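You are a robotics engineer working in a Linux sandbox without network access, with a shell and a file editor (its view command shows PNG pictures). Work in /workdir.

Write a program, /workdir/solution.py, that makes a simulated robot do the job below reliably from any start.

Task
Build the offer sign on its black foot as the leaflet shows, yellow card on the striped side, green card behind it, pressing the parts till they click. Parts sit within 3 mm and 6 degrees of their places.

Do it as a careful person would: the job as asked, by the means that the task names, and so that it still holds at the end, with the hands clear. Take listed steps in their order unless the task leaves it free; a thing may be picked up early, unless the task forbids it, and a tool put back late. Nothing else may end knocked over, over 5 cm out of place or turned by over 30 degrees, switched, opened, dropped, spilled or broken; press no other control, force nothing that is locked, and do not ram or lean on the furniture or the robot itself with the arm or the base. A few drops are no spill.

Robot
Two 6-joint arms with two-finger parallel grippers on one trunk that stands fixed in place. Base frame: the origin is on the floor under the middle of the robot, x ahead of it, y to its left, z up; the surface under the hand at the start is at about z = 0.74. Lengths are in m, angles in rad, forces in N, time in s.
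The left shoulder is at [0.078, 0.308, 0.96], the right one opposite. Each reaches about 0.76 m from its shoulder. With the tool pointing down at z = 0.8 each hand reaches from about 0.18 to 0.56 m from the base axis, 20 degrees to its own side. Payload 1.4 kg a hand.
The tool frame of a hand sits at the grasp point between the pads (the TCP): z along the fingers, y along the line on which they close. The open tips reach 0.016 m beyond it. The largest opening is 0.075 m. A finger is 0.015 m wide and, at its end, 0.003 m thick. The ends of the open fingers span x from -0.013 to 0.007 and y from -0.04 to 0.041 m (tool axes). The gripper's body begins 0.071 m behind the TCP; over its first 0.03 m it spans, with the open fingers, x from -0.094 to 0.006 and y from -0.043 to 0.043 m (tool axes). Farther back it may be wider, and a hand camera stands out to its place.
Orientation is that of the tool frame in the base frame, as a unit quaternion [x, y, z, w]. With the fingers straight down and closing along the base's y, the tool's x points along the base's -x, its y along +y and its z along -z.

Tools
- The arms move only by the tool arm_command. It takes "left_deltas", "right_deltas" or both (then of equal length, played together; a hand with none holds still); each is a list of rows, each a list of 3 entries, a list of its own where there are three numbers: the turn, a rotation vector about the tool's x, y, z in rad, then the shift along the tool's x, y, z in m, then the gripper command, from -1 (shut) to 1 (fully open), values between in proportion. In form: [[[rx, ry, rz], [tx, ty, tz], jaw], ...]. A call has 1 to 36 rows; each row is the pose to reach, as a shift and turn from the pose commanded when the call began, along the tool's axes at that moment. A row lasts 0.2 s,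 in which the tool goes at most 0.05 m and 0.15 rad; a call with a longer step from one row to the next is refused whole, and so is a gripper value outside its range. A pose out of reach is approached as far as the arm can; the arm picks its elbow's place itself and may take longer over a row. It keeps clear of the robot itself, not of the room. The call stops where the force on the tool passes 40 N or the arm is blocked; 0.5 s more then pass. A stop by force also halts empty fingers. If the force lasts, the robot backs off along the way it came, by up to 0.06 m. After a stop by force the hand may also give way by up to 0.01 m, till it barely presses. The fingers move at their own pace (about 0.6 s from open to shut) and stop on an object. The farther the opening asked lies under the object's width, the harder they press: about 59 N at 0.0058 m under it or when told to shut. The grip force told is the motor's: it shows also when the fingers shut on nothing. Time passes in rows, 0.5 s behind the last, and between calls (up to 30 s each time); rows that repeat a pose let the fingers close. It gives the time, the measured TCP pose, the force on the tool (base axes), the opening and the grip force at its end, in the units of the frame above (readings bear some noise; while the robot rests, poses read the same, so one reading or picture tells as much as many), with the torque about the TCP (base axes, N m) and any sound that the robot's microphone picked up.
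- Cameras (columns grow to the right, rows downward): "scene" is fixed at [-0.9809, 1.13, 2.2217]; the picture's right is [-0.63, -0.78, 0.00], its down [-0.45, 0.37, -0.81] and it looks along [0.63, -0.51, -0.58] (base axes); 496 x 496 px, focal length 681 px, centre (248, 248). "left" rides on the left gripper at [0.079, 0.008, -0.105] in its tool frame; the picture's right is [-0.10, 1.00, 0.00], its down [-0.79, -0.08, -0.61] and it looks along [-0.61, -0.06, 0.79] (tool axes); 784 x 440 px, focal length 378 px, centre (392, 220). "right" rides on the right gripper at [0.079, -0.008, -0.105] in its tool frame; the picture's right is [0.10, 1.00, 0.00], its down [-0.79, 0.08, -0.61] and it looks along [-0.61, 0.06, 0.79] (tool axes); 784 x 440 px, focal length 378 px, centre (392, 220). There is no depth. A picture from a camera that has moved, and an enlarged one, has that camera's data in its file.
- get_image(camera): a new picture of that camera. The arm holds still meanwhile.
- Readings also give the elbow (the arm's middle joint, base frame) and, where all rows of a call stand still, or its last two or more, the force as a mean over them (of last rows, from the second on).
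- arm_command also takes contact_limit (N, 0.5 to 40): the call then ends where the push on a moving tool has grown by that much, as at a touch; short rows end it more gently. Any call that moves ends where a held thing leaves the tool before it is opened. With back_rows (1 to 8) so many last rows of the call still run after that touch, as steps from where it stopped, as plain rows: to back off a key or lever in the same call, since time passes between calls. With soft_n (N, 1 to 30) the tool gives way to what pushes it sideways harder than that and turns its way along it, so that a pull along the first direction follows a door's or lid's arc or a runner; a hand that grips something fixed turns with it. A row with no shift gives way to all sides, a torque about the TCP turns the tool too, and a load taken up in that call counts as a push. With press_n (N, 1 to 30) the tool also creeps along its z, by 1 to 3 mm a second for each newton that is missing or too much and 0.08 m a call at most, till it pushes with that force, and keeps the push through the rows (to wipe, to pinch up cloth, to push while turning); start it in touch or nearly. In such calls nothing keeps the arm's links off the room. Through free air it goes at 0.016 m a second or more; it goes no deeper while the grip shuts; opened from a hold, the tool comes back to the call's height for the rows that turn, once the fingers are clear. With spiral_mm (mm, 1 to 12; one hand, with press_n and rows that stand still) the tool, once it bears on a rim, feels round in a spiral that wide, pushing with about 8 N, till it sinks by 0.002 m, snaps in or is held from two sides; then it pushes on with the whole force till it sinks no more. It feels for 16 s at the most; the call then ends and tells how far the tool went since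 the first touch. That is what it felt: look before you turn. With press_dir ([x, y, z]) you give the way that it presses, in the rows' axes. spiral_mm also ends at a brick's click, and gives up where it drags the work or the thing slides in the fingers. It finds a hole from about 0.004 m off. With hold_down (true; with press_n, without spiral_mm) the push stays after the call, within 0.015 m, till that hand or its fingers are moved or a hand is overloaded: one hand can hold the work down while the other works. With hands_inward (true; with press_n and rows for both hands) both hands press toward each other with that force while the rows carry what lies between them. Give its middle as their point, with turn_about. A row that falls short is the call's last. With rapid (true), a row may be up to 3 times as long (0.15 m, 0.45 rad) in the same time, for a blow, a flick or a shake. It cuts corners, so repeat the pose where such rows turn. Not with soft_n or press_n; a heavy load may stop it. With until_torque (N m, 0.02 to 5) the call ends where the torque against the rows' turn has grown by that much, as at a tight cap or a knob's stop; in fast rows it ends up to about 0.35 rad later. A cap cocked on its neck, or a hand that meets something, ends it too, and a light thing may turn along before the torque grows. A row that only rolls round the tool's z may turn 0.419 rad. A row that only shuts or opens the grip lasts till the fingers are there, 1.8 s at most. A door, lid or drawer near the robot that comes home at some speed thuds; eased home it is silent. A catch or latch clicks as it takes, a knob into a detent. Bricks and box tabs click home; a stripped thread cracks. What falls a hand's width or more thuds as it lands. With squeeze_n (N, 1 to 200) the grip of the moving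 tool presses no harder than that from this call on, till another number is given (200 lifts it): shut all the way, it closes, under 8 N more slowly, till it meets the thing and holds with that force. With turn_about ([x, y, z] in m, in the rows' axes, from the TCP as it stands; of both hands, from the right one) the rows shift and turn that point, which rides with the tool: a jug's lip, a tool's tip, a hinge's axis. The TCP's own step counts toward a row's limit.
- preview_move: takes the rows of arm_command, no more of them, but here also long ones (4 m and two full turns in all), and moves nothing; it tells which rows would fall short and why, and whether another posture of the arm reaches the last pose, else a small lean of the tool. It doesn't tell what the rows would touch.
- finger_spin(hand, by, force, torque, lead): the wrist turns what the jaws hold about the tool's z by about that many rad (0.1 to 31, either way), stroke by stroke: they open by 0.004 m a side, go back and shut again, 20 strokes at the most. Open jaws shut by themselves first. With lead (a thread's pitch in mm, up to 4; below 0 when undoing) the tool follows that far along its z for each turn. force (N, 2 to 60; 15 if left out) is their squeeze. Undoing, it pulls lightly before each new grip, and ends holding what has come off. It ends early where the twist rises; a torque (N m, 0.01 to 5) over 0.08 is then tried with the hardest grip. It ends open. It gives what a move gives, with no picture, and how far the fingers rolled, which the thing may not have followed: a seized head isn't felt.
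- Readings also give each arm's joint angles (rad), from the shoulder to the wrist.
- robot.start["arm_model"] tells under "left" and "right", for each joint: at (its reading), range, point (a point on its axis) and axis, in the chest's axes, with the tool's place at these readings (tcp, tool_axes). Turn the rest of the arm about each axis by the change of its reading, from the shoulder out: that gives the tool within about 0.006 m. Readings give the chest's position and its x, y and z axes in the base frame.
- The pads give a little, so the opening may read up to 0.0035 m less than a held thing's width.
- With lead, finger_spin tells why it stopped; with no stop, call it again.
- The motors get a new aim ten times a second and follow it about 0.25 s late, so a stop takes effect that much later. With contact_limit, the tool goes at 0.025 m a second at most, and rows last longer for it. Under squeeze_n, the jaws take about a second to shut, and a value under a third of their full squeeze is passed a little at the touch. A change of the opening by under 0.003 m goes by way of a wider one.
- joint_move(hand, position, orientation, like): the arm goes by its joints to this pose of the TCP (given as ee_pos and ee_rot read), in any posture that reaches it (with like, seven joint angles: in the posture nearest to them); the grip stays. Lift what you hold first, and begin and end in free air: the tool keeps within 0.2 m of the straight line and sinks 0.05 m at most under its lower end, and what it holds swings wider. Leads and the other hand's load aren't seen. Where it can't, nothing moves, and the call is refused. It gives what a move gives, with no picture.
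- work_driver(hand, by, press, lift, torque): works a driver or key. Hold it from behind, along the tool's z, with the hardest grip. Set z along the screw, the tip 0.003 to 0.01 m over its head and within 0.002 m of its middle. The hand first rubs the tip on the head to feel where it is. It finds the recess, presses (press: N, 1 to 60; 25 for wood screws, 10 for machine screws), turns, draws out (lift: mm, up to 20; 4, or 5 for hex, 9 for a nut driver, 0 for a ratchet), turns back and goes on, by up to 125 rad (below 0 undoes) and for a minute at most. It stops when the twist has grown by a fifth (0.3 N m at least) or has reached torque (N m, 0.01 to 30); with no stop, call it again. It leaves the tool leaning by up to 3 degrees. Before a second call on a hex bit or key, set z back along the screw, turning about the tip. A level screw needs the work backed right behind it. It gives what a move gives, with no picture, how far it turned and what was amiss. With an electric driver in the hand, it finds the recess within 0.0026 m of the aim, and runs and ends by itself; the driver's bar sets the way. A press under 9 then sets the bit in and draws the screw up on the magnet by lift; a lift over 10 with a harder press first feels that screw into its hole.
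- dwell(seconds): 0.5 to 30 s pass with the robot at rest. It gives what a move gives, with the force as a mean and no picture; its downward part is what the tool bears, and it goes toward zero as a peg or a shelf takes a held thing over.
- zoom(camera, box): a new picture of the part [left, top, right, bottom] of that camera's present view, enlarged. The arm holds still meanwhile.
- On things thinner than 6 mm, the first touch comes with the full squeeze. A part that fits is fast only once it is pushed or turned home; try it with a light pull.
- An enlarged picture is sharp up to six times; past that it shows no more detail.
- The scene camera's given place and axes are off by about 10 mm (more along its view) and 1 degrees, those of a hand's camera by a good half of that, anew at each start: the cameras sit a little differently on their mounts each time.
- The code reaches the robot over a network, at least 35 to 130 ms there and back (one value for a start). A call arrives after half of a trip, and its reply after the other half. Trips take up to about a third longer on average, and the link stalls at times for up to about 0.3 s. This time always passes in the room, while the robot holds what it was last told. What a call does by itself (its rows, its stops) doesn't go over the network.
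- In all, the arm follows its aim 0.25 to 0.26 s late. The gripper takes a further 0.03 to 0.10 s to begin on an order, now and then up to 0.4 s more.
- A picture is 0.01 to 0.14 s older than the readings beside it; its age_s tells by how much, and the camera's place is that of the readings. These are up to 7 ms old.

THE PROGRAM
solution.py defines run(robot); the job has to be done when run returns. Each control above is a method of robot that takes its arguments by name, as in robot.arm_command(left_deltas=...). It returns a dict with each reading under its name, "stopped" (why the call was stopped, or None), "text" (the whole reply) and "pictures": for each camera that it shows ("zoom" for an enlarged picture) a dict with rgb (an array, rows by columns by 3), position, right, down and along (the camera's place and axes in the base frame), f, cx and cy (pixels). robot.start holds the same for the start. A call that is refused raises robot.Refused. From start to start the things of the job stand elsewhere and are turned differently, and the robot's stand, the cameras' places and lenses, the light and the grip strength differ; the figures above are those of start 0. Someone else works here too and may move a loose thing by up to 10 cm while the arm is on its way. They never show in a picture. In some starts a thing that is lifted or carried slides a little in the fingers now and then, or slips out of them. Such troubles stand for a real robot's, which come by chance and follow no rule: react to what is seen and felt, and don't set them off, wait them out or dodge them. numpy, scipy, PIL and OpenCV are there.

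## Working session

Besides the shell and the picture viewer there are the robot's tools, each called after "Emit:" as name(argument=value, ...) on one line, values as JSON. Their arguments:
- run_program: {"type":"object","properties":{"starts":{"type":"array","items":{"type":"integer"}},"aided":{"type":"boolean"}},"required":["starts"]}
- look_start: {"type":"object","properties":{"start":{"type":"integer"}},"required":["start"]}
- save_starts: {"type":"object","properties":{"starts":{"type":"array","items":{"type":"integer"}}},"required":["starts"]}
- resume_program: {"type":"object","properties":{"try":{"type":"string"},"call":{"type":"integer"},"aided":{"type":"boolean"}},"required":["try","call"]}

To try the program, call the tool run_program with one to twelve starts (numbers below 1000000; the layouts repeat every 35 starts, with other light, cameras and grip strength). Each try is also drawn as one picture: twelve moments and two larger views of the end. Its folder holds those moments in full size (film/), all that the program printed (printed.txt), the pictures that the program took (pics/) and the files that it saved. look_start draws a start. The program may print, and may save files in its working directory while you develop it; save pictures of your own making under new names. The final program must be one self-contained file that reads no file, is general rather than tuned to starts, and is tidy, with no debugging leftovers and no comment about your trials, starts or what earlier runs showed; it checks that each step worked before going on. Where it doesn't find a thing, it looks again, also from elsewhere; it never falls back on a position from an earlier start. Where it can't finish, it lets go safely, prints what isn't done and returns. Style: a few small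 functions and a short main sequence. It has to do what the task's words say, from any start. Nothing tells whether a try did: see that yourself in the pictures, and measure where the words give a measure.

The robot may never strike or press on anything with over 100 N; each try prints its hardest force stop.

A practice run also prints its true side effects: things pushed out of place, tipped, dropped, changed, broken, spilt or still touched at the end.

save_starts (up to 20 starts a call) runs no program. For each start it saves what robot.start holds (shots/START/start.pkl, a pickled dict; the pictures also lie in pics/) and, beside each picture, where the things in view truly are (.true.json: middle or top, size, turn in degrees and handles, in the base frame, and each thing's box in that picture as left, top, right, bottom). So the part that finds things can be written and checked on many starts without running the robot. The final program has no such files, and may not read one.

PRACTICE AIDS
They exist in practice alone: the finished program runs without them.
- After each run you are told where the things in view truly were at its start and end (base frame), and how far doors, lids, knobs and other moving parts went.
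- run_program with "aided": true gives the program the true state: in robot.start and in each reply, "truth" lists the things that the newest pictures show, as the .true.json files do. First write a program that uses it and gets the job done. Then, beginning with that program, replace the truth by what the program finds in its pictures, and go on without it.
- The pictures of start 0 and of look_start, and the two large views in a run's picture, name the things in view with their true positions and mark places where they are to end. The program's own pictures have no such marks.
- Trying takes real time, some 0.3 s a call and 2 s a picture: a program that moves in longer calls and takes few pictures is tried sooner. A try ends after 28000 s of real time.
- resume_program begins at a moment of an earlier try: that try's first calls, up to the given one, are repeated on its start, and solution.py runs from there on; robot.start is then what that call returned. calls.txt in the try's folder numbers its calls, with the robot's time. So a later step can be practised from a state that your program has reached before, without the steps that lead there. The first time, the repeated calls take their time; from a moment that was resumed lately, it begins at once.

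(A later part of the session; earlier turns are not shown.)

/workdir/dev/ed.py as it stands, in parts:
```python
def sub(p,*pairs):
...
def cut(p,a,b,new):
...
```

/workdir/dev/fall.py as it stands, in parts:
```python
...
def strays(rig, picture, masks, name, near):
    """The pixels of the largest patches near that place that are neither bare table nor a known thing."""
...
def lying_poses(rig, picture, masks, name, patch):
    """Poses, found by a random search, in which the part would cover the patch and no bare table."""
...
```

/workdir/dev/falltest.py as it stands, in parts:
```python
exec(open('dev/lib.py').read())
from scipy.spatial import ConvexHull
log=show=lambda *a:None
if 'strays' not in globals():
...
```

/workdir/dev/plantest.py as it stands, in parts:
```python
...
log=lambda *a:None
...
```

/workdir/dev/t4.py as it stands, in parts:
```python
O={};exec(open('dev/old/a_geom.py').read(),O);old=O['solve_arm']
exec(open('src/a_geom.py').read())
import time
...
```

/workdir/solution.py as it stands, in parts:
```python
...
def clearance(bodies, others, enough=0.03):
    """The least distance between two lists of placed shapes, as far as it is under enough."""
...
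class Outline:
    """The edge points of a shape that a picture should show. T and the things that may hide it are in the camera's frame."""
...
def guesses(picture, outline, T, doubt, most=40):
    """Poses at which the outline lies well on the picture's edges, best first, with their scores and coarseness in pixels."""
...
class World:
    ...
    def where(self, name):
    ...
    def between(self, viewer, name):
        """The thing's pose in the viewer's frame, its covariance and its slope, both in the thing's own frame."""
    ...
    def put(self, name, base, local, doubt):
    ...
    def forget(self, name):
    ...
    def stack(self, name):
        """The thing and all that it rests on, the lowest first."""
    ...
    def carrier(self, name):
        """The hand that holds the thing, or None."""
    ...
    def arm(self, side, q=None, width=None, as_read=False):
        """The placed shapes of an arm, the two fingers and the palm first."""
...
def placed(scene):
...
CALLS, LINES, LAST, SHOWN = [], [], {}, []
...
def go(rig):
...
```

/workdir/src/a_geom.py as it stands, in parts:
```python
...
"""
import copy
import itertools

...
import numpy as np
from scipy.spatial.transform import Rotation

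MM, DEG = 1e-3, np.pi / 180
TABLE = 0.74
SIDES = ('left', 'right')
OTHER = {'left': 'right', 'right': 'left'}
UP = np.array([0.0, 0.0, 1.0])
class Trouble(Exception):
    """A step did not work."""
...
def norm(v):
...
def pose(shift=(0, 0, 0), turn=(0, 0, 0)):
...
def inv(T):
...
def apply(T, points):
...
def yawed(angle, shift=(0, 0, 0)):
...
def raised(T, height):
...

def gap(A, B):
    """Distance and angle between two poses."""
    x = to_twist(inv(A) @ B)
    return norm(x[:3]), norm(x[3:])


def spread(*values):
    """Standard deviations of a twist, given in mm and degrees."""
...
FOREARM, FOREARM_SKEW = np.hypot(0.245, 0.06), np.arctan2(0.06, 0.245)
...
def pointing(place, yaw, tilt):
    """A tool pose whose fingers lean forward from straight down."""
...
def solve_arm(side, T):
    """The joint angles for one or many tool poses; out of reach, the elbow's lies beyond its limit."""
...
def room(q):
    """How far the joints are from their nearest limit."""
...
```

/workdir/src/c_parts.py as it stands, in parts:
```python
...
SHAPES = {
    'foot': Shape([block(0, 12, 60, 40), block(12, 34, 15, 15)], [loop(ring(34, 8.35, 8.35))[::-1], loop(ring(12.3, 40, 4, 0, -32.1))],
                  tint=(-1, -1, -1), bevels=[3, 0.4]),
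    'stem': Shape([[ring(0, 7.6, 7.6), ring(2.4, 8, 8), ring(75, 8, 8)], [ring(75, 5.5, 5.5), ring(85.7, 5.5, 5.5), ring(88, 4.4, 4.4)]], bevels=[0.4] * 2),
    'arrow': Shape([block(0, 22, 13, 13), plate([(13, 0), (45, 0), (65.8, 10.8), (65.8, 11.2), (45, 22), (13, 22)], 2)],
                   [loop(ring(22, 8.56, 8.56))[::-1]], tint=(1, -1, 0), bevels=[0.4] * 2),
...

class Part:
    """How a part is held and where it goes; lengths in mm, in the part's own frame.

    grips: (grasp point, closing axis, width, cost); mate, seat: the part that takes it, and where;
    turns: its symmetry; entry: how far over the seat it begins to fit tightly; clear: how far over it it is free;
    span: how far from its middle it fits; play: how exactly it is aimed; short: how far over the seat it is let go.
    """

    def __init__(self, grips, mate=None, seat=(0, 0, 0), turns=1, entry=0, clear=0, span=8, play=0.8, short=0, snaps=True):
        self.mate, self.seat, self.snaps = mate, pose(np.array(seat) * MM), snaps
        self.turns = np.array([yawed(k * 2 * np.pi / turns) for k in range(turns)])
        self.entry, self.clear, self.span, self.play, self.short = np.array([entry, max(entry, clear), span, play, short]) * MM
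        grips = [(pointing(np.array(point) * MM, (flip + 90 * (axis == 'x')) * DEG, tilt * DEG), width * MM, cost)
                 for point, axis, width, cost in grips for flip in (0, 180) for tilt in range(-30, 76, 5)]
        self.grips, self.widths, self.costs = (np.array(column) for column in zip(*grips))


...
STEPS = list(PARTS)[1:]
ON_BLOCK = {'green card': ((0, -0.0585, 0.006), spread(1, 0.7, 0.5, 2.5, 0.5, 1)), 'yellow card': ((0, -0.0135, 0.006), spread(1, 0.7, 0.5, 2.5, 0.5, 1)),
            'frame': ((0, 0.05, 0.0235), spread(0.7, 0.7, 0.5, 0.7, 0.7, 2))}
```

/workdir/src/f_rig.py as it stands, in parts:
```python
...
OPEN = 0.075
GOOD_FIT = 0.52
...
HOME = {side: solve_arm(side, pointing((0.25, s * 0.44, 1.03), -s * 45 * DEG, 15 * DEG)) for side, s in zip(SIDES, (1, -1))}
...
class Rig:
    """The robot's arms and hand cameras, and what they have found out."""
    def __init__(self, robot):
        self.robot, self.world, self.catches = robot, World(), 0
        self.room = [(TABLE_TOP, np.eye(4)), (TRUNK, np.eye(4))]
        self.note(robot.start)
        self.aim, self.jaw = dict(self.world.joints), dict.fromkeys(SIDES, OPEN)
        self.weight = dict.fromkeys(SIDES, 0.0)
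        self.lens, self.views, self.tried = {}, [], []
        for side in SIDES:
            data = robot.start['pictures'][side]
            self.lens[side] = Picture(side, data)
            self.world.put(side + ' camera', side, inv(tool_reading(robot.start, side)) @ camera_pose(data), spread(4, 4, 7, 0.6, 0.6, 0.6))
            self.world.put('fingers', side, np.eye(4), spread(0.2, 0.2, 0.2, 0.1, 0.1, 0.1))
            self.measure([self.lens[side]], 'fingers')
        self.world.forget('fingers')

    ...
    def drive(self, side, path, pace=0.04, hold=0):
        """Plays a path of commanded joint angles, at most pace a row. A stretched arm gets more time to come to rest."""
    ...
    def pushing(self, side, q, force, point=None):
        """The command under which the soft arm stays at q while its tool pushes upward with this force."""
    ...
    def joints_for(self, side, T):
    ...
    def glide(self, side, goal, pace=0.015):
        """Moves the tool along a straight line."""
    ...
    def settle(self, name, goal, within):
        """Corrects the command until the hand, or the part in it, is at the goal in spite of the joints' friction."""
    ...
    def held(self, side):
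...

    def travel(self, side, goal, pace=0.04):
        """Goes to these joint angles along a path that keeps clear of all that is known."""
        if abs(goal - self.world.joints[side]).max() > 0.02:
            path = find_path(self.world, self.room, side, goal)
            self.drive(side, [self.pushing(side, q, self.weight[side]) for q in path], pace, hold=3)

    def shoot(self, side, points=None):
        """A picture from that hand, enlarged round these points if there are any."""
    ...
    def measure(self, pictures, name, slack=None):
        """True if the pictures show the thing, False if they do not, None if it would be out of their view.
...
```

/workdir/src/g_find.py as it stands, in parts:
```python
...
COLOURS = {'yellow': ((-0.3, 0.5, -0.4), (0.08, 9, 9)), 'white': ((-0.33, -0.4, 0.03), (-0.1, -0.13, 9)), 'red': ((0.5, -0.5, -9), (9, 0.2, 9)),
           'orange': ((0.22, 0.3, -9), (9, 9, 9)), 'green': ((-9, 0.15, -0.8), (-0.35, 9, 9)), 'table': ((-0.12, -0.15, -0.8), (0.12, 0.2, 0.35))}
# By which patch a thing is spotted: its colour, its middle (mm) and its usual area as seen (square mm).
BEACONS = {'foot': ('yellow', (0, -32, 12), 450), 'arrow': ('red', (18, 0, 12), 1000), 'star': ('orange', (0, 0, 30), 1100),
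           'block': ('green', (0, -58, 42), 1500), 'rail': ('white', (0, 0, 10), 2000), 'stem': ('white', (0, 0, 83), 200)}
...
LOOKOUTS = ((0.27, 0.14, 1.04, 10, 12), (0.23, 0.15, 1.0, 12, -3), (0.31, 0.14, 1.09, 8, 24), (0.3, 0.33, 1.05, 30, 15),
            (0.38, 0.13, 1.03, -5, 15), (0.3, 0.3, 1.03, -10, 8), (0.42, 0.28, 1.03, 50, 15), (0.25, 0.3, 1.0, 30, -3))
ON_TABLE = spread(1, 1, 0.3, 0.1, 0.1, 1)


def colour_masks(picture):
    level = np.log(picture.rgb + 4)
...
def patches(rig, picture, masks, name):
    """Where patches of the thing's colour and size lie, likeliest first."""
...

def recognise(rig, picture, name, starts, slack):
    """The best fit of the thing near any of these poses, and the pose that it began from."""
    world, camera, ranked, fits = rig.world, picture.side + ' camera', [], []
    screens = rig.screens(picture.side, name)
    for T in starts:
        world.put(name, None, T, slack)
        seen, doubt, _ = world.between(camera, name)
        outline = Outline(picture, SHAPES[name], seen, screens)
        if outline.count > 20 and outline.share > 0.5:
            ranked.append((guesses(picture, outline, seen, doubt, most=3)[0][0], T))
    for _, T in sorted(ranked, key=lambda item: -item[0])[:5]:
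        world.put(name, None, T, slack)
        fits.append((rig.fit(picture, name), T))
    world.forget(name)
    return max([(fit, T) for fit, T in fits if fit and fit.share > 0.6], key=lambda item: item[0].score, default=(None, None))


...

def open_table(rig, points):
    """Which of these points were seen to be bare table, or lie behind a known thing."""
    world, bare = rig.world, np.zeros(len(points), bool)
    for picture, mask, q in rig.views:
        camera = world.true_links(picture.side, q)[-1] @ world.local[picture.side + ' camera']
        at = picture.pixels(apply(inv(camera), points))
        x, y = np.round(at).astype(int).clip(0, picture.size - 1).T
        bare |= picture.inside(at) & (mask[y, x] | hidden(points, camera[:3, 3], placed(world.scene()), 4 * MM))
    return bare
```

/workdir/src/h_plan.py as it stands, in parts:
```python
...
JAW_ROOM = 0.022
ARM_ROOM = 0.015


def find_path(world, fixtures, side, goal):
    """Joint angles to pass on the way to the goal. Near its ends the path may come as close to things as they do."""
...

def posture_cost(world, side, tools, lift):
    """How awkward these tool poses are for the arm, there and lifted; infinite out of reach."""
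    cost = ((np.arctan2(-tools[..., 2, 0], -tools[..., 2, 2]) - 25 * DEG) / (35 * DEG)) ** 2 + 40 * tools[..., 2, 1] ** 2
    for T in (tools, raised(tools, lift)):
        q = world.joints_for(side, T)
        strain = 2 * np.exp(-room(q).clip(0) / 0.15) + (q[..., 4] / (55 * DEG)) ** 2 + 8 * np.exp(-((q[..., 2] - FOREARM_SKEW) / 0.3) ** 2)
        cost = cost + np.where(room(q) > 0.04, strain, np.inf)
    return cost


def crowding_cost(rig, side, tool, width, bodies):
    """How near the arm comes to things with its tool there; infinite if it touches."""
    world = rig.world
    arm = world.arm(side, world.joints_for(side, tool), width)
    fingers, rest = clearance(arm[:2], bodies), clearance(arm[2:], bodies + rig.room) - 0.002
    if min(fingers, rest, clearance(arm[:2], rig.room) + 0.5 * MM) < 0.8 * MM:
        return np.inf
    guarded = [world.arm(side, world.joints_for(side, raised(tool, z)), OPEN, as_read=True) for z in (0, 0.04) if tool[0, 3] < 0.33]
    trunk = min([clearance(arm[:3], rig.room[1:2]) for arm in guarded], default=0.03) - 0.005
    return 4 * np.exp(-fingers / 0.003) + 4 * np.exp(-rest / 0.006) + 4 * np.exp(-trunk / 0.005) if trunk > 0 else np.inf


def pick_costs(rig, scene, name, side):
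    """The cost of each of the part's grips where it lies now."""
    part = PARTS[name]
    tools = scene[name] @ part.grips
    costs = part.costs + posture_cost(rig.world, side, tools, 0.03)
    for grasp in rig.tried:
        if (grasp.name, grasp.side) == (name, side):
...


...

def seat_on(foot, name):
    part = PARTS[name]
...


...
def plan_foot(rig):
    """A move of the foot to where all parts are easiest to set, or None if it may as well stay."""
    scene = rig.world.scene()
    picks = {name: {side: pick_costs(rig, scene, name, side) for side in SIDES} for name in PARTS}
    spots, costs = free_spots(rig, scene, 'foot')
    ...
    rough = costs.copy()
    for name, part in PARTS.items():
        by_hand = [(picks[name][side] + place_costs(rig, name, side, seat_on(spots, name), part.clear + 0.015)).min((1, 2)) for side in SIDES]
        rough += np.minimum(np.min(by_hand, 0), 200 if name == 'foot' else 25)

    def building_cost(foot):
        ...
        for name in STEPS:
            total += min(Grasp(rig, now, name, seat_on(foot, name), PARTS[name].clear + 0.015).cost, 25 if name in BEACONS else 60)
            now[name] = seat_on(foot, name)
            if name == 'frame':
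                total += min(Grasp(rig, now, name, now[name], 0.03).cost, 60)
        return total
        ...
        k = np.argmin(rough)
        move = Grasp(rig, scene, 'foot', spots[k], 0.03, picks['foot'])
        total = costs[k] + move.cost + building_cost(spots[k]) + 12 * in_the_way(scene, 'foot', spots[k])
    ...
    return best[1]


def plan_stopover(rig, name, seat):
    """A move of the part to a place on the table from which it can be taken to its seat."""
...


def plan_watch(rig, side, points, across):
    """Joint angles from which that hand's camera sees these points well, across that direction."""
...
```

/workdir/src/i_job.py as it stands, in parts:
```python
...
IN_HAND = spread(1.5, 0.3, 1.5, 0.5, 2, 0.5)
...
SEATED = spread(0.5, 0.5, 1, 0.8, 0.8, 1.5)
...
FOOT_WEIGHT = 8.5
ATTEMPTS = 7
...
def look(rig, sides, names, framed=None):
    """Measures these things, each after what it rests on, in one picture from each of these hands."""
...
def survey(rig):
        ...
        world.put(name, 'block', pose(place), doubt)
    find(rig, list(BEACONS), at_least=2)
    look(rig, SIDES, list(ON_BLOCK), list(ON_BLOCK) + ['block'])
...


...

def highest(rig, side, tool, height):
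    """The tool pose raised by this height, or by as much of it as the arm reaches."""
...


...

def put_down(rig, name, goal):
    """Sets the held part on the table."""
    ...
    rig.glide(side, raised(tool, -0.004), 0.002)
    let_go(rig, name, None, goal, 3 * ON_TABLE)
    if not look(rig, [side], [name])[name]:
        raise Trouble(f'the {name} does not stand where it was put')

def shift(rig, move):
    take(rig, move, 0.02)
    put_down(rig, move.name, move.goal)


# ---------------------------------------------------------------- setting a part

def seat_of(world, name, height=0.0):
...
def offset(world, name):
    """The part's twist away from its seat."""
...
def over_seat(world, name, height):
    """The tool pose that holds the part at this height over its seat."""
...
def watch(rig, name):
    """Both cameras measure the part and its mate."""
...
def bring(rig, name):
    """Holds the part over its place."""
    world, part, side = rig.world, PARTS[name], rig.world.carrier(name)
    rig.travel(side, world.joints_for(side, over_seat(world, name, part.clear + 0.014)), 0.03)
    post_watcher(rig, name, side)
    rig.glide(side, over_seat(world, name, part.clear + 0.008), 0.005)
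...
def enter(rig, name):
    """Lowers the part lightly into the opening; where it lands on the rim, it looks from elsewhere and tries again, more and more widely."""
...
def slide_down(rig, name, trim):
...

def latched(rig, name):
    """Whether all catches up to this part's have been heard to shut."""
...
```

View /workdir/dev/v.png

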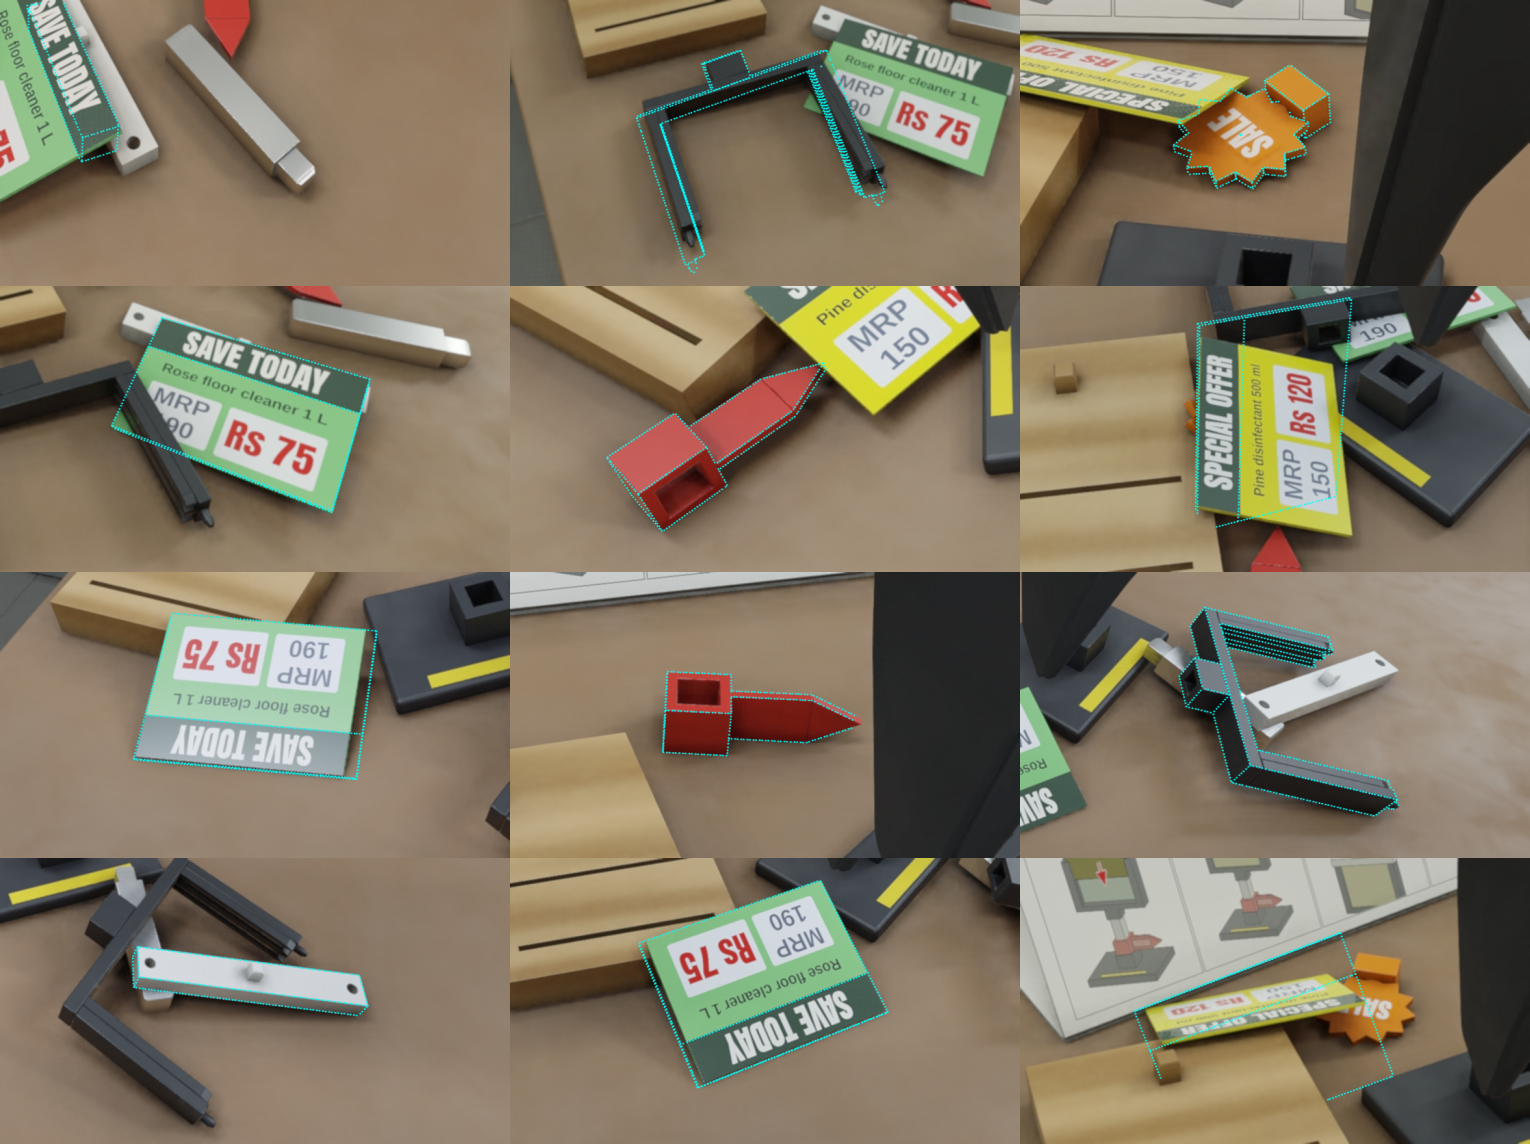

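```bash
cd /workdir && cat > /tmp/e.py <<'E'
from ed import *
sub('src/a_geom.py','import copy\n','import collections\nimport copy\n','from scipy.spatial.transform','from scipy.spatial import ConvexHull\nfrom scipy.spatial.transform',
'''def gap(A, B):''','''def drawn_back(T, distance):
    return T @ pose((0, 0, -distance))


def gap(A, B):''')
cut('src/c_parts.py','class Part:','STEPS = ','''class Grips:
    """Tool poses in a part's frame, from (point in mm, closing axis, width in mm, cost), at these tilts about the closing axis."""

    def __init__(self, places, tilts, short=0):
        axes = {'x': (0, 0, np.pi / 2), 'y': (0, 0, 0), 'z': (np.pi / 2, 0, 0)}
        rows = [(drawn_back(pose(np.array(point) * MM, axes[axis]) @ pointing((0, 0, 0), flip, tilt * DEG), short * MM), width * MM, cost)
                for point, axis, width, cost in places for flip in (0, np.pi) for tilt in tilts]
        self.poses, self.widths, self.costs = (np.array(column) for column in zip(*rows))


class Part:
    """How a part is held and where it goes; lengths in mm, in the part's own frame.

    grips: for setting it; pinches: for picking it up however it lies; mate, seat: the part that takes it, and where;
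    turns: its symmetry; entry: how far over the seat it begins to fit tightly; clear: how far over it it is free;
    span: how far from its middle it fits; play: how exactly it is aimed; short: how far over the seat it is let go.
    """

    def __init__(self, grips, pinches, mate=None, seat=(0, 0, 0), turns=1, entry=0, clear=0, span=8, play=0.8, short=0, snaps=True):
        self.grips, self.pinches = Grips(grips, range(-30, 76, 5)), Grips(pinches or grips, range(0, 360, 10), 8)
        self.mate, self.seat, self.snaps = mate, pose(np.array(seat) * MM), snaps
        self.turns = np.array([yawed(k * 2 * np.pi / turns) for k in range(turns)])
        self.entry, self.clear, self.span, self.play, self.short = np.array([entry, max(entry, clear), span, play, short]) * MM


def mirrored(*places):
    return [((s * x, y, z), *rest) for (x, y, z), *rest in places for s in (-1, 1)]


CARD_GRIPS = [((0, 0, 78), 'y', 2, 0)] + mirrored(((20, 0, 78), 'y', 2, 1))
CARD_PINCHES = [((0, 0, 7), 'y', 2, 0)] + mirrored(((45, 0, 8), 'y', 2, 0), ((45, 0, 36), 'y', 2, 0), ((45, 0, 65), 'y', 2, 1), ((16, 0, 36.5), 'z', 73, 6))
PARTS = {
    'foot': Part([((0, 0, 32), axis, 30, 0) for axis in 'xy'], None),
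    'stem': Part([((0, 0, 56), axis, 16, 0) for axis in 'xy'], [((0, 0, z), axis, 16, z / 20) for z in (12, 24, 66) for axis in 'xy'],
                 'foot', (0, 0, 16), turns=4, entry=18),
    'arrow': Part([((0, 0, 20), 'y', 26, 0), ((28, 0, 20), 'y', 4, 4)], [((37, 0, 11), 'z', 22, 0), ((44, 0, 11), 'y', 4, 0), ((0, 0, 11), 'y', 26, 3)],
                  'stem', (0, 0, 18), entry=57, clear=70, play=0.45, snaps=False),
    'frame': Part([((0, 0, 29), 'y', 18, 0)] + mirrored(((6, 0, 29), 'y', 18, 0.8), ((54, 0, 88), 'y', 18, 7), ((53.6, 0, 80), 'x', 12, 6)),
                  [((0, 0, 8), 'x', 23.6, 1)] + mirrored(((53.6, 0, 45), 'x', 12, 0), ((53.6, 0, 80), 'x', 12, 1), ((54, 0, 45), 'y', 18, 0), ((33, 0, 20), 'z', 7.5, 1)),
                  'stem', (0, 0, 75), turns=2, entry=13, span=5.5),
    'green card': Part(CARD_GRIPS, CARD_PINCHES, 'frame', (0, 3.85, 23.8), turns=2, entry=74, clear=82, span=30, snaps=False),
    'yellow card': Part(CARD_GRIPS, CARD_PINCHES, 'frame', (0, -3.85, 23.8), turns=2, entry=74, clear=82, span=30, short=13, snaps=False),
    'rail': Part([((0, 0, 18.2), 'y', 18, 0)] + mirrored(((42, 0, 19), 'y', 18, 9)), mirrored(((42, 0, 5.75), 'y', 18, 0), ((42, 0, 5.75), 'z', 11.5, 0)),
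                 'frame', (0, 0, 98.3), turns=2, entry=7.2, span=40),
    'star': Part([((0, 0, 20), 'y', 16, 0), ((0, 0, 38), 'y', 4, 4), ((0, 0, 52), 'y', 4, 6), ((0, 0, 40), 'x', 54, 8)],
                 [((0, 0, 6), 'x', 24, 0), ((0, 0, 6), 'y', 16, 1), ((0, 0, 36), 'x', 54, 2), ((0, 0, 52), 'y', 4, 1)],
                 'rail', (0, 0, 11.5), turns=2, entry=8.8, span=3.5),
}
''')
cut('src/h_plan.py','def posture_cost','def crowding_cost','''def strain(world, side, tools):
    """How awkward these tool poses are for the arm's joints; infinite out of reach."""
    q = world.joints_for(side, tools)
    cost = 2 * np.exp(-room(q).clip(0) / 0.15) + (q[..., 4] / (55 * DEG)) ** 2 + 8 * np.exp(-((q[..., 2] - FOREARM_SKEW) / 0.3) ** 2)
    return np.where(room(q) > 0.04, cost, np.inf)


def posture_cost(world, side, tools, lift):
    """The strain at these tool poses and over them; a tool that leans a little forward is best."""
    lean = np.arctan2(-tools[..., 2, 0], -tools[..., 2, 2])
    return ((lean - 25 * DEG) / (35 * DEG)) ** 2 + 40 * tools[..., 2, 1] ** 2 + strain(world, side, tools) + strain(world, side, raised(tools, lift))


''')
cut('src/h_plan.py','def pick_costs','def seat_on','''def pick_costs(rig, scene, name, side, grips, costs):
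    """The costs of these grips where the part lies now, with more for crowded ones and for those that were tried before."""
    for grasp in rig.tried:
        if (grasp.name, grasp.side) == (name, side):
            costs = costs + 1.5 * (np.sum(grips.poses[:, :3, :3] * grasp.grip[:3, :3], (1, 2)) > 2.96)
    for k in np.flatnonzero(costs < 30):
        costs[k] += crowding_cost(rig, side, scene[name] @ grips.poses[k], min(OPEN, grips.widths[k] + JAW_ROOM), placed(scene))
    return np.where(costs < 30, costs, np.inf)


def grip_costs(rig, scene, name):
    """For each hand, the cost of taking the part from above in each grip that can set it."""
    grips = PARTS[name].grips
    return {side: pick_costs(rig, scene, name, side, grips, grips.costs + posture_cost(rig.world, side, scene[name] @ grips.poses, 0.03)) for side in SIDES}


def place_costs(rig, name, side, goals):
    """The cost of each symmetric turn and grip at these goals, by reach alone."""
    part = PARTS[name]
    return posture_cost(rig.world, side, (goals[..., None, :, :] @ part.turns)[..., None, :, :] @ part.grips.poses, max(0.03, part.clear + 0.015))


def plan_grasp(rig, scene, name, goal, picks=None):
    """The cheapest way to take a part from where it stands to a goal; its cost is infinite if there is none."""
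    part, bodies, best = PARTS[name], placed(scene | {name: goal}), Grasp(np.inf, name)
    for side, costs in (picks or grip_costs(rig, scene, name)).items():
        costs = costs + place_costs(rig, name, side, goal)
        for turn, k in zip(*np.unravel_index(np.argsort(costs, None), costs.shape)):
            if costs[turn, k] >= best.cost:
                break
            grip, width = part.grips.poses[k], part.grips.widths[k]
            cost = costs[turn, k] + crowding_cost(rig, side, raised(goal, part.short) @ part.turns[turn] @ grip, width + 0.012, bodies)
            if cost < best.cost:
                best = Grasp(cost, name, side, grip, width, part.turns[turn], goal)
    return best


def plan_regrasp(rig, name):
    """The cheapest way to hold a part where it sits."""
    grips, picks = PARTS[name].grips, grip_costs(rig, rig.world.scene(), name)
    side = min(SIDES, key=lambda side: picks[side].min())
    k = np.argmin(picks[side])
    return Grasp(picks[side][k], name, side, grips.poses[k], grips.widths[k])


''')
sub('src/h_plan.py','ARM_ROOM = 0.015\n','''ARM_ROOM = 0.015
# goal, turn: where the part can be set in this grip, if anywhere, and in which symmetric turn; axial: the hand comes along its fingers.
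Grasp = collections.namedtuple('Grasp', 'cost name side grip width turn goal axial', defaults=(None, None, None, np.eye(4), None, False))
''',"{name: {side: pick_costs(rig, scene, name, side) for side in SIDES} for name in PARTS}","{name: grip_costs(rig, scene, name) for name in PARTS}",
"place_costs(rig, name, side, seat_on(spots, name), part.clear + 0.015)","place_costs(rig, name, side, seat_on(spots, name))","for name, part in PARTS.items():","for name in PARTS:",
"Grasp(rig, now, name, seat_on(foot, name), PARTS[name].clear + 0.015).cost","plan_grasp(rig, now, name, seat_on(foot, name)).cost",
"Grasp(rig, now, name, now[name], 0.03).cost","plan_grasp(rig, now, name, now[name]).cost","Grasp(rig, scene, 'foot', spots[k], 0.03, picks['foot'])","plan_grasp(rig, scene, 'foot', spots[k], picks['foot'])")
cut('src/h_plan.py','def plan_stopover','def plan_watch','''def plan_meeting(rig, giver, seat):
    """Where the part in the giver's grasp is best handed over, and the other hand's grasp: one that can set it, if there is any."""
    world, name, part, side = rig.world, giver.name, PARTS[giver.name], OTHER[giver.side]
    random, scene = np.random.default_rng(len(rig.tried)), placed(world.scene(name))
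    places = np.tile(np.eye(4), (12000, 1, 1))
    places[:, :3, :3] = Rotation.from_quat(random.normal(size=(len(places), 4))).as_matrix()
    places[:, :3, 3] = random.uniform((0.3, -0.2, 0.88), (0.52, 0.2, 1.15), (len(places), 3))
    places = places @ inv(giver.grip)
    giving = sum(strain(world, giver.side, drawn_back(places @ giver.grip, way)) for way in (0, WAY_IN))
    places, giving = places[giving < 6], giving[giving < 6]
    setting = part.grips.costs + place_costs(rig, name, side, seat)
    options = [Grasp(setting[turn, k], name, side, part.grips.poses[k], part.grips.widths[k], part.turns[turn], seat, True)
               for k, turn in enumerate(setting.argmin(0)) if setting[turn, k] < 25]
    options += [Grasp(30 + cost, name, side, grip, width, axial=True) for grip, width, cost in zip(*vars(part.pinches).values())][::3]
    best = (np.inf, None, None)
    for taker in sorted(options, key=lambda grasp: grasp.cost):
        if taker.cost + 2 > best[0]:
            break
        costs = taker.cost + giving + sum(strain(world, side, drawn_back(places @ taker.grip, way)) for way in (0, WAY_IN))
        if taker.goal is not None:
            costs += crowding_cost(rig, side, raised(seat, part.short) @ taker.turn @ taker.grip, taker.width + 0.012, scene + placed({name: seat}))
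        for k in np.argsort(costs)[:6]:
            if costs[k] < best[0]:
                best = min(best, (costs[k] + meeting_cost(rig, places[k], (giver, taker), scene), places[k], taker), key=lambda item: item[0])
    return best


def meeting_cost(rig, place, grasps, scene):
    """How near two arms that hold a part at this place come to each other and to things, also as either draws back."""
    world, cost, part = rig.world, 0.0, placed({grasps[0].name: place})
    for ways in ((0, 0), (0, WAY_IN), (WAY_IN, 0)):
        stances = [(grasp.side, world.joints_for(grasp.side, drawn_back(place @ grasp.grip, way)), min(OPEN, grasp.width + JAW_ROOM)) for grasp, way in zip(grasps, ways)]
        first, second = (world.arm(*stance) for stance in stances)
        read = [world.arm(*stance, as_read=True) for stance in stances]
        least = min(clearance(first, second), clearance(*read), clearance(first + second + part, scene + rig.room) - 0.01,
                    clearance(read[0][:4] + read[1][:4], rig.room[1:2]) - 0.005, clearance(second[2:], part), 10 * clearance(second[:2], part))
        if least < 0.006:
            return np.inf
        cost += 6 * np.exp(-least / 0.008)
    return cost


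def plan_pinch(rig, name, seat):
    """A way to pick the part up however it lies, such that the other hand can take it over."""
    world, scene, found = rig.world, rig.world.scene(), []
    grips = copy.deepcopy(PARTS[name].pinches)
    rises = (scene[name] @ grips.poses)[:, 2]
    lowest = rises[:, 3] + 0.016 * rises[:, 2] - 0.005 * abs(rises[:, 0]) - np.minimum(OPEN, grips.widths + JAW_ROOM) / 2 * abs(rises[:, 1])
    short = (TABLE + 1.8 * MM - lowest).clip(0) / np.maximum(-rises[:, 2], 0.3)
    grips.poses[:, :3, 3] -= short[:, None] * grips.poses[:, :3, 2]
    for side in SIDES:
        costs = grips.costs + np.where(short < 0.014, 400 * short, np.inf) + sum(strain(world, side, drawn_back(scene[name] @ grips.poses, way)) for way in (0, 0.03))
        costs = pick_costs(rig, scene, name, side, grips, costs)
        for k in np.argsort(costs)[:6]:
            if costs[k] < np.inf:
                grasp = Grasp(costs[k], name, side, grips.poses[k], grips.widths[k], axial=True)
                found.append((costs[k] + plan_meeting(rig, grasp, seat)[0], grasp))
                log('  pinch', side, k // 72, k % 72, round(costs[k], 1), round(found[-1][0], 1))  #D
                if found[-1][0] < costs[k] + 20:
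                    break
    cost, grasp = min(found, key=lambda item: item[0], default=(np.inf, Grasp(np.inf, name)))
    return grasp._replace(cost=cost)


''')
sub('src/h_plan.py','ARM_ROOM = 0.015\n','ARM_ROOM = 0.015\nWAY_IN = 0.055\n')

sub('src/f_rig.py',"""        self.weight = dict.fromkeys(SIDES, 0.0)
        self.lens, self.views, self.tried = {}, [], []
""","""        self.weight, self.axial = dict.fromkeys(SIDES, 0.0), dict.fromkeys(SIDES, False)
        self.lens, self.views, self.tried, self.holding, self.last_seen = {}, [], [], None, {}
""","""    def travel(self""","""    def lose(self, name):
        if name in self.world.scene():
            self.last_seen[name] = self.world.where(name)
        self.world.forget(name)

    def travel(self""")

sub('src/g_find.py',"'table': ((-0.12, -0.15, -0.8), (0.12, 0.2, 0.35))}","'black': ((-0.6, -0.7, -9), (-0.05, -0.1, -0.55)),\n           'table': ((-0.12, -0.15, -0.8), (0.12, 0.2, 0.35))}\nHUES = dict.fromkeys(PARTS, 'white') | {'arrow': 'red', 'star': 'orange', 'frame': 'black'}",
"ON_TABLE = spread(1, 1, 0.3, 0.1, 0.1, 1)\n","ON_TABLE = spread(1, 1, 0.3, 0.1, 0.1, 1)\nSTANDING = spread(12, 12, 0.3, 0.1, 0.1, 10)\nFALLEN = spread(6, 6, 8, 6, 6, 6)\n")
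fall=open('/workdir/dev/fall.py').read()
cut('src/g_find.py','def recognise','def open_table',fall+'''

def likely_poses(rig, picture, masks, name):
    """Groups of poses at which to look for the thing, each with its slack."""
    world, last, groups = rig.world, rig.last_seen.get(name), []
    if name in BEACONS:
        yaws = np.arange(0, 360 / (len(PARTS[name].turns) if name in PARTS else 1), 15) * DEG
        groups += [([yawed(yaw, place) @ pose(-np.array(BEACONS[name][1]) * MM) for yaw in yaws], STANDING) for place in patches(rig, picture, masks, name)]
    if name == 'block' and last is not None:
        steps = np.arange(-2, 3)
        groups.append(([pose((0.045 * x, 0.045 * y, 0)) @ last @ yawed(15 * DEG * turn) for x, y, turn in itertools.product(steps, steps, steps)], STANDING))
    if name in STEPS and last is not None:
        groups += [(lying_poses(rig, picture, masks, name, patch), FALLEN) for patch in strays(rig, picture, masks, name, last[:3, 3])]
        homes = [(PARTS[name].mate, PARTS[name].seat)] + [('block', pose(ON_BLOCK[name][0]))] * (name in ON_BLOCK) if name in ON_BLOCK else [(PARTS[name].mate, PARTS[name].seat)]
        groups += [([world.where(base) @ local], FALLEN / 2) for base, local in homes if base in world.scene()]
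    return groups


def recognise(rig, picture, name, starts, slack):
    """The fit of the thing near any of these poses that most edges speak for, and the pose that it began from."""
    world, camera, ranked, fits = rig.world, picture.side + ' camera', [], []
    screens = rig.screens(picture.side, name)
    for T in starts:
        world.put(name, None, T, slack)
        seen, doubt, _ = world.between(camera, name)
        outline = Outline(picture, SHAPES[name], seen, screens)
        if outline.count > 20 and outline.share > 0.5:
            ranked.append((guesses(picture, outline, seen, doubt, most=3)[0][0], T))
    for _, T in sorted(ranked, key=lambda item: -item[0])[:5 if slack is STANDING else 12]:
        world.put(name, None, T, slack)
        fits.append((rig.fit(picture, name), T))
    world.forget(name)
    return max([(fit, T) for fit, T in fits if fit and fit.share > 0.6], key=lambda item: (item[0].score - 0.4) * item[0].outline.count, default=(None, None))


def spot(rig, picture, masks, name):
    """Tries the thing's likely poses in the picture, and the best of them again in enlarged ones."""
    world, side, shape, tried, checked = rig.world, picture.side, SHAPES[name], [], []
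    for starts, slack in likely_poses(rig, picture, masks, name):
        fit, T = recognise(rig, picture, name, starts, slack)
        log('  patch', name, len(starts), starts[0][:3, 3].round(3), fit and (round(fit.quality, 2), round(fit.share, 2)))  #D
        if fit and fit.quality > GOOD_FIT - 0.05:
            tried.append((fit.score, [start for start in starts if slack is FALLEN or gap(start, T)[0] < 0.08], slack, world.where(side + ' camera') @ fit.T))
    for _, starts, slack, T in sorted(tried, key=lambda item: -item[0])[:3]:
        close = rig.shoot(side, apply(T, (shape.corners - shape.centre) * 1.3 + shape.centre))
        fit, _ = recognise(rig, close, name, starts + [T], slack)
        log('  close', name, len(starts), fit and (round(fit.quality, 2), round(fit.share, 2)))  #D
        if fit and fit.quality > GOOD_FIT + 0.06:
            checked.append((fit.quality + 0.03 * (slack is STANDING), fit, slack))
            if name not in rig.last_seen or fit.quality > 0.72:
                break
    if checked:
        _, fit, slack = max(checked, key=lambda item: item[0])
        T = world.where(side + ' camera') @ fit.T
        world.put(name, None, yawed(np.arctan2(T[1, 0], T[0, 0]), (*T[:2, 3], TABLE)) if slack is STANDING else T, 2 * slack)
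        if not rig.measure([fit.outline.picture], name):
            world.forget(name)


def find(rig, names):
    """Looks from one lookout after the other, with each hand at least once, until these things are found."""
    world = rig.world
    for name in names:
        rig.lose(name)
    for x, y, z, yaw, tilt in LOOKOUTS:
        for side, s in (('right', -1), ('left', 1)):
            lookout = solve_arm(side, pointing((x, s * y, z), -s * yaw * DEG, tilt * DEG))
            if clearance(world.arm(side, lookout), world.arm(OTHER[side]), 0.05) < 0.04:
                rig.travel(OTHER[side], HOME[OTHER[side]])
            rig.travel(side, lookout)
            picture = rig.shoot(side)
            masks = colour_masks(picture)
            rig.views.append((picture, masks['table'], world.joints[side]))
            for name in BEACONS:
                if name in world.scene() and (fit := rig.fit(picture, name)) and fit.share > 0.7:
                    rig.measure([picture], name)
            for name in names:
                if name not in world.base:
                    spot(rig, picture, masks, name)
        if len(rig.views) >= 4 and all(name in world.base for name in names):
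            return
    raise Trouble('could not find the ' + ' and the '.join(name for name in names if name not in world.base))


''')
sub('src/g_find.py',"""        homes = [(PARTS[name].mate, PARTS[name].seat)] + [('block', pose(ON_BLOCK[name][0]))] * (name in ON_BLOCK) if name in ON_BLOCK else [(PARTS[name].mate, PARTS[name].seat)]
""","""        homes = [(PARTS[name].mate, PARTS[name].seat)] + [('block', pose(place)) for thing, (place, _) in ON_BLOCK.items() if thing == name]
""")

sub('src/i_job.py',"find(rig, list(BEACONS), at_least=2)","find(rig, list(BEACONS))")
cut('src/i_job.py','def highest','def put_down','''def withdrawn(rig, side, tool, distance):
    """The tool pose drawn back by this distance, as far as the arm reaches: upward, or along the fingers if it came that way."""
    way = -tool[:3, 2] if rig.axial[side] else UP
    while distance > 0.01 and room(rig.world.joints_for(side, pose(distance * way) @ tool)) < 0.02:
        distance -= 0.005
    return pose(distance * way) @ tool


def withdraw(rig, side, distance, pace):
    rig.glide(side, withdrawn(rig, side, rig.world.where(side), distance), pace)


def approach(rig, grasp, stop):
    """Brings the open hand to the part, looking at it on the way, till it is this far short of the grip."""
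    world, side, name = rig.world, grasp.side, grasp.name
    planned = world.where(name)
    rig.grip(side, min(OPEN, grasp.width + JAW_ROOM))
    rig.travel(side, world.joints_for(side, withdrawn(rig, side, planned @ grasp.grip, WAY_IN)))
    for distance in (0.022, stop, stop):
        seen = any(any(look(rig, [eye], [name], world.stack(name)[-2:]).values()) for eye in (side, OTHER[side]))
        moved, turned = gap(planned, world.where(name))
        if not seen or moved > 0.015 or turned > 12 * DEG:
            raise Trouble(f'the {name} is not where it was')
        tool = withdrawn(rig, side, world.where(name) @ grasp.grip, distance)
        if gap(world.where(side), tool)[0] > 4 * MM:
            rig.glide(side, tool, 0.008)
        rig.settle(side, tool, 0.8 * MM if distance == stop else 2 * MM)


def close_on(rig, grasp):
    """Takes hold of a part; for one that lies flat the fingertips go right down onto the table."""
    world, side, name = rig.world, grasp.side, grasp.name
    if grasp.cost == np.inf:
        raise Trouble(f'no way to take hold of the {name}')
    log('STEP', name, round(grasp.cost, 1), grasp.side, grasp.grip[:3, 3], round(np.arctan2(-grasp.grip[2, 0], -grasp.grip[2, 2]) / DEG))  #D
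    rig.tried.append(grasp)
    rig.axial[side], flat = grasp.axial, apply(world.where(name) @ grasp.grip, (0, 0, 0.008))[2] < TABLE + 0.012 and grasp.width > 0.07
    if not world.carrier(name):
        rig.travel(OTHER[side], HOME[OTHER[side]])
    approach(rig, grasp, 0.004 * flat)
    if flat:
        rig.glide(side, drawn_back(world.where(name) @ grasp.grip, -0.006), 0.002)
    rig.grip(side, 0.0)
    log('gripped', name, world.width[side])  #D
    if not -0.004 < world.width[side] - grasp.width < 0.002:
        raise Trouble(f'the fingers missed the {name}')
    world.put(name, side, inv(grasp.turn @ grasp.grip), IN_HAND * (1 + grasp.axial))
    rig.holding = grasp._replace(grip=grasp.turn @ grasp.grip)


def take(rig, grasp, lift):
    close_on(rig, grasp)
    rig.weight[grasp.side] = FOOT_WEIGHT if grasp.name == 'foot' else 0.0
    withdraw(rig, grasp.side, lift, 0.008)
    look(rig, SIDES, [grasp.name])


def let_go(rig, side):
    rig.weight[side] = 0.0
    rig.drive(side, [rig.world.joints[side]], hold=1)
    rig.grip(side, min(OPEN, rig.world.width[side] + 0.016))
    withdraw(rig, side, 0.045, 0.01)


def hand_over(rig, name):
    """Passes the part to the other hand in mid-air."""
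    world, giver = rig.world, rig.world.carrier(name)
    cost, place, grasp = plan_meeting(rig, rig.holding._replace(grip=inv(world.local[name])), seat_of(world, name))
    if cost == np.inf:
        raise Trouble(f'no way to hand the {name} over')
    log('NOTE meeting', round(cost, 1), place[:3, 3])  #D
    rig.travel(grasp.side, HOME[grasp.side])
    rig.travel(giver, world.joints_for(giver, place @ inv(world.local[name])), 0.03)
    look(rig, [giver], [name])
    close_on(rig, grasp)
    rig.axial[giver] = True
    let_go(rig, giver)
    look(rig, SIDES, [name])
    rig.travel(giver, HOME[giver])


''')
sub('src/i_job.py',"    let_go(rig, name, None, goal, 3 * ON_TABLE)\n","    world.put(name, None, goal, 3 * ON_TABLE)\n    let_go(rig, side)\n","""def shift(rig, move):
    take(rig, move, 0.02)
    put_down(rig, move.name, move.goal)


""","","""    rig.travel(side, world.joints_for(side, over_seat(world, name, part.clear + 0.014)), 0.03)
""","""    rig.axial[side] = False
    rig.travel(side, world.joints_for(side, over_seat(world, name, part.clear + 0.014)), 0.03)
""")
cut('src/i_job.py','def latched',None,'''def press_home(rig, name, catches):
    """Pushes the held part down, harder and harder till so many catches are shut, or lightly if it has none; then lets go."""
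    world, side, part = rig.world, rig.world.carrier(name), PARTS[name]
    q = rig.joints_for(side, over_seat(world, name, part.short))
    for force in (5, 9, 14, 20) if part.snaps else () if part.short else (4,):
        if part.snaps and rig.catches >= catches:
            break
        rig.drive(side, [rig.pushing(side, q, -force, world.where(name)[:3, 3])], 0.003, hold=2)
        log('  press', force, (offset(world, name) / spread(1, 1, 1, 1, 1, 1)).round(2), LAST[side + '_mean force'], rig.catches)  #D
    rig.drive(side, [world.joints[side]], 0.006)
    world.put(name, part.mate, part.seat, SEATED)
    let_go(rig, side)
    watch(rig, name)
    log('SET', name, rig.catches)  #D


def is_seated(world, name, high=0.002):
    off = offset(world, name)
    return not world.carrier(name) and norm(off[:2]) < 0.0025 and abs(off[2]) < high and norm(off[3:]) < 5 * DEG


# ---------------------------------------------------------------- the job

def fetch(rig, name):
    """Gets the part into a grip in which it can be set, by way of the other hand if it lies awkwardly."""
    world, part, seat = rig.world, PARTS[name], seat_of(rig.world, name)
    if not world.carrier(name):
        grasp = plan_grasp(rig, world.scene(), name, seat)
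        lift = max(0.03, part.clear + 0.015 - offset(world, name)[2]) if world.base[name] == part.mate else 0.03
        take(rig, grasp if grasp.cost < 30 else min(grasp, plan_pinch(rig, name, seat), key=lambda grasp: grasp.cost), lift)
    for _ in range(4):
        if rig.holding.goal is not None and strain(world, rig.holding.side, raised(seat, part.short) @ rig.holding.grip) < np.inf:
            return
        hand_over(rig, name)
    raise Trouble(f'no grip in which to set the {name}')


def back_off(rig):
    """Draws both hands away from things; a hand that holds a part keeps it."""
    world = rig.world
    if rig.holding and rig.held(rig.holding.side) and world.width[rig.holding.side] < 0.15 * rig.holding.width:
        rig.lose(rig.holding.name)
    for side in sorted(SIDES, key=lambda side: bool(rig.held(side))):
        name = rig.held(side)
        if not name and not rig.jaw[side]:
            rig.weight[side] = 0.0
            rig.grip(side, min(OPEN, world.width[side] + 0.016))
        if name in STEPS and norm(offset(world, name)[:2]) < 0.01:
            withdraw(rig, side, max(0.02, PARTS[name].clear + 0.02 - offset(world, name)[2]), 0.006)
        elif clearance(world.arm(side), placed(world.scene(name))) < 0.02:
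            withdraw(rig, side, 0.045, 0.006)


def recover(rig, name):
    """Backs off and finds the foot and the part anew."""
    world = rig.world
    back_off(rig)
    roots = dict.fromkeys(world.stack(thing)[0] for thing in ('foot', name))
    find(rig, [root for root in roots if not world.carrier(root)])
    if not world.carrier(name) and not look(rig, SIDES, [name])[name]:
        find(rig, [name])


def persist(rig, step, name):
    """Does a step; after a mishap it recovers and tries again."""
    for attempt in range(ATTEMPTS):
        try:
            if attempt:
                recover(rig, name)
            return step(rig, name)
        except Trouble as trouble:
            log('TROUBLE', name, trouble)  #D
            if attempt == ATTEMPTS - 1:
                raise


def place_foot(rig, name):
    """Moves the foot to where both arms can work on it, unless it stands well."""
    if not rig.world.carrier(name) and (move := plan_foot(rig)):
        take(rig, move, 0.02)
    if rig.world.carrier(name):
        put_down(rig, name, rig.holding.goal)


def add_part(rig, name):
    """Sets a part; then it, and any below it, is pressed again while it stands proud or a catch is open."""
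    world, catches = rig.world, sum(PARTS[step].snaps for step in STEPS[:STEPS.index(name) + 1])
    if not is_seated(world, name, high=0.006):
        fetch(rig, name)
        bring(rig, name)
        slide_down(rig, name, enter(rig, name))
        press_home(rig, name, catches)
    for thing in [name] + world.stack(PARTS[name].mate)[:0:-1]:
        if not is_seated(world, thing, high=0.006):
            raise Trouble(f'the {thing} is not in its place')
        if not is_seated(world, thing) or PARTS[thing].snaps and rig.catches < catches:
            close_on(rig, plan_regrasp(rig, thing))
            press_home(rig, thing, catches)
    if not is_seated(world, name) or rig.catches < catches:
        raise Trouble(f'the {name} is not home')
    if world.base[name] is None:
        world.put(name, PARTS[name].mate, PARTS[name].seat, SEATED)


def run(robot):
    rig = Rig(robot)
    survey(rig)
    persist(rig, place_foot, 'foot')
    for name in STEPS:
        persist(rig, add_part, name)
    for side in SIDES:
        rig.travel(side, HOME[side])
''')
E
PYTHONPATH=dev:$PYTHONPATH python3 /tmp/e.py && python3 dev/build.py && cat dev/plantest.py dev/pt.sh; python3 -m pyflakes solution.py 2>&1 | head
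```

```text
1725 lines
exec(open('dev/lib.py').read())
import json
log=lambda *a:None
show=log
def open_table(rig,p): return (p[:,0]>rig.edge)&(p[:,1]<rig.left)
class Fake:pass
def mkrig(s):
    T={}
    for f in [f'shots/{s}/pics/000_{c}.true.json' for c in('scene','left','right')]:
        for t in json.load(open(f))['things']:
            if t['name'] in NAMES:T[NAMES[t['name']]]=truth_pose(t)
    r=Fake();r.start=pickle.load(open(f'shots/{s}/start.pkl','rb'));rig=Rig(r)
    if 'block' not in T:T['block']=T['frame']@pose((0,-.05,-.024))
    if 'rail' not in T:T['rail']=yawed(1.57,(.22,.05,.74))
    for n,t in T.items():rig.world.put(n,None,t,ON_TABLE)
    C=np.vstack([apply(t,SHAPES[n].corners) for n,t in T.items()]);rig.edge=C[:,0].min()-.03;rig.left=C[:,1].max()+.03
    rig.room.append((LEAFLET,pose((C[:,0].max()+.02,0,0))))
    return rig
if __name__=='__main__':
  for s in map(int,sys.argv[1:]) if sys.argv[1:] else range(35):
    rig=mkrig(s);t0=time.time();m=plan_foot(rig);W=rig.world;t1=time.time()-t0;o=f'{s} {t1:.0f}s '
    if m: o+=f'{m.side[0]}{m.cost:.0f} {norm(m.goal[:2,3]-W.where("foot")[:2,3]):.2f}->{m.goal[0,3]:.2f},{m.goal[1,3]:.2f},{np.arctan2(m.goal[1,0],m.goal[0,0])/DEG:.0f} ';W.local['foot']=m.goal
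    else:o+='stay '
    for n in STEPS:
        seat=seat_on(W.where('foot'),n);g=Grasp(rig,W.scene(),n,seat,PARTS[n].clear+.015)
        if g.cost==np.inf:
            try:m=plan_stopover(rig,n,seat);W.local[n]=m.goal;g=Grasp(rig,W.scene(),n,seat,PARTS[n].clear+.015);o+='*'
            except Trouble:o+=n+' FAIL ';continue
        o+=f'{n[:3]}:{g.side[0]}{np.arctan2(-g.grip[2,0],-g.grip[2,2])/DEG:.0f}'+(f'@{g.grip[0,3]*1e3:.0f}' if g.grip[0,3] else '')+f'({g.cost:.0f}) ';W.local[n]=seat
    print(o,flush=True)
export OMP_NUM_THREADS=1 OPENBLAS_NUM_THREADS=1; (python3 dev/plantest.py $(seq 0 17) > /tmp/a.txt 2>&1 &  python3 dev/plantest.py $(seq 18 34) > /tmp/b.txt 2>&1; wait); cat /tmp/a.txt /tmp/b.txt
python3.13: No module named pyflakes
```

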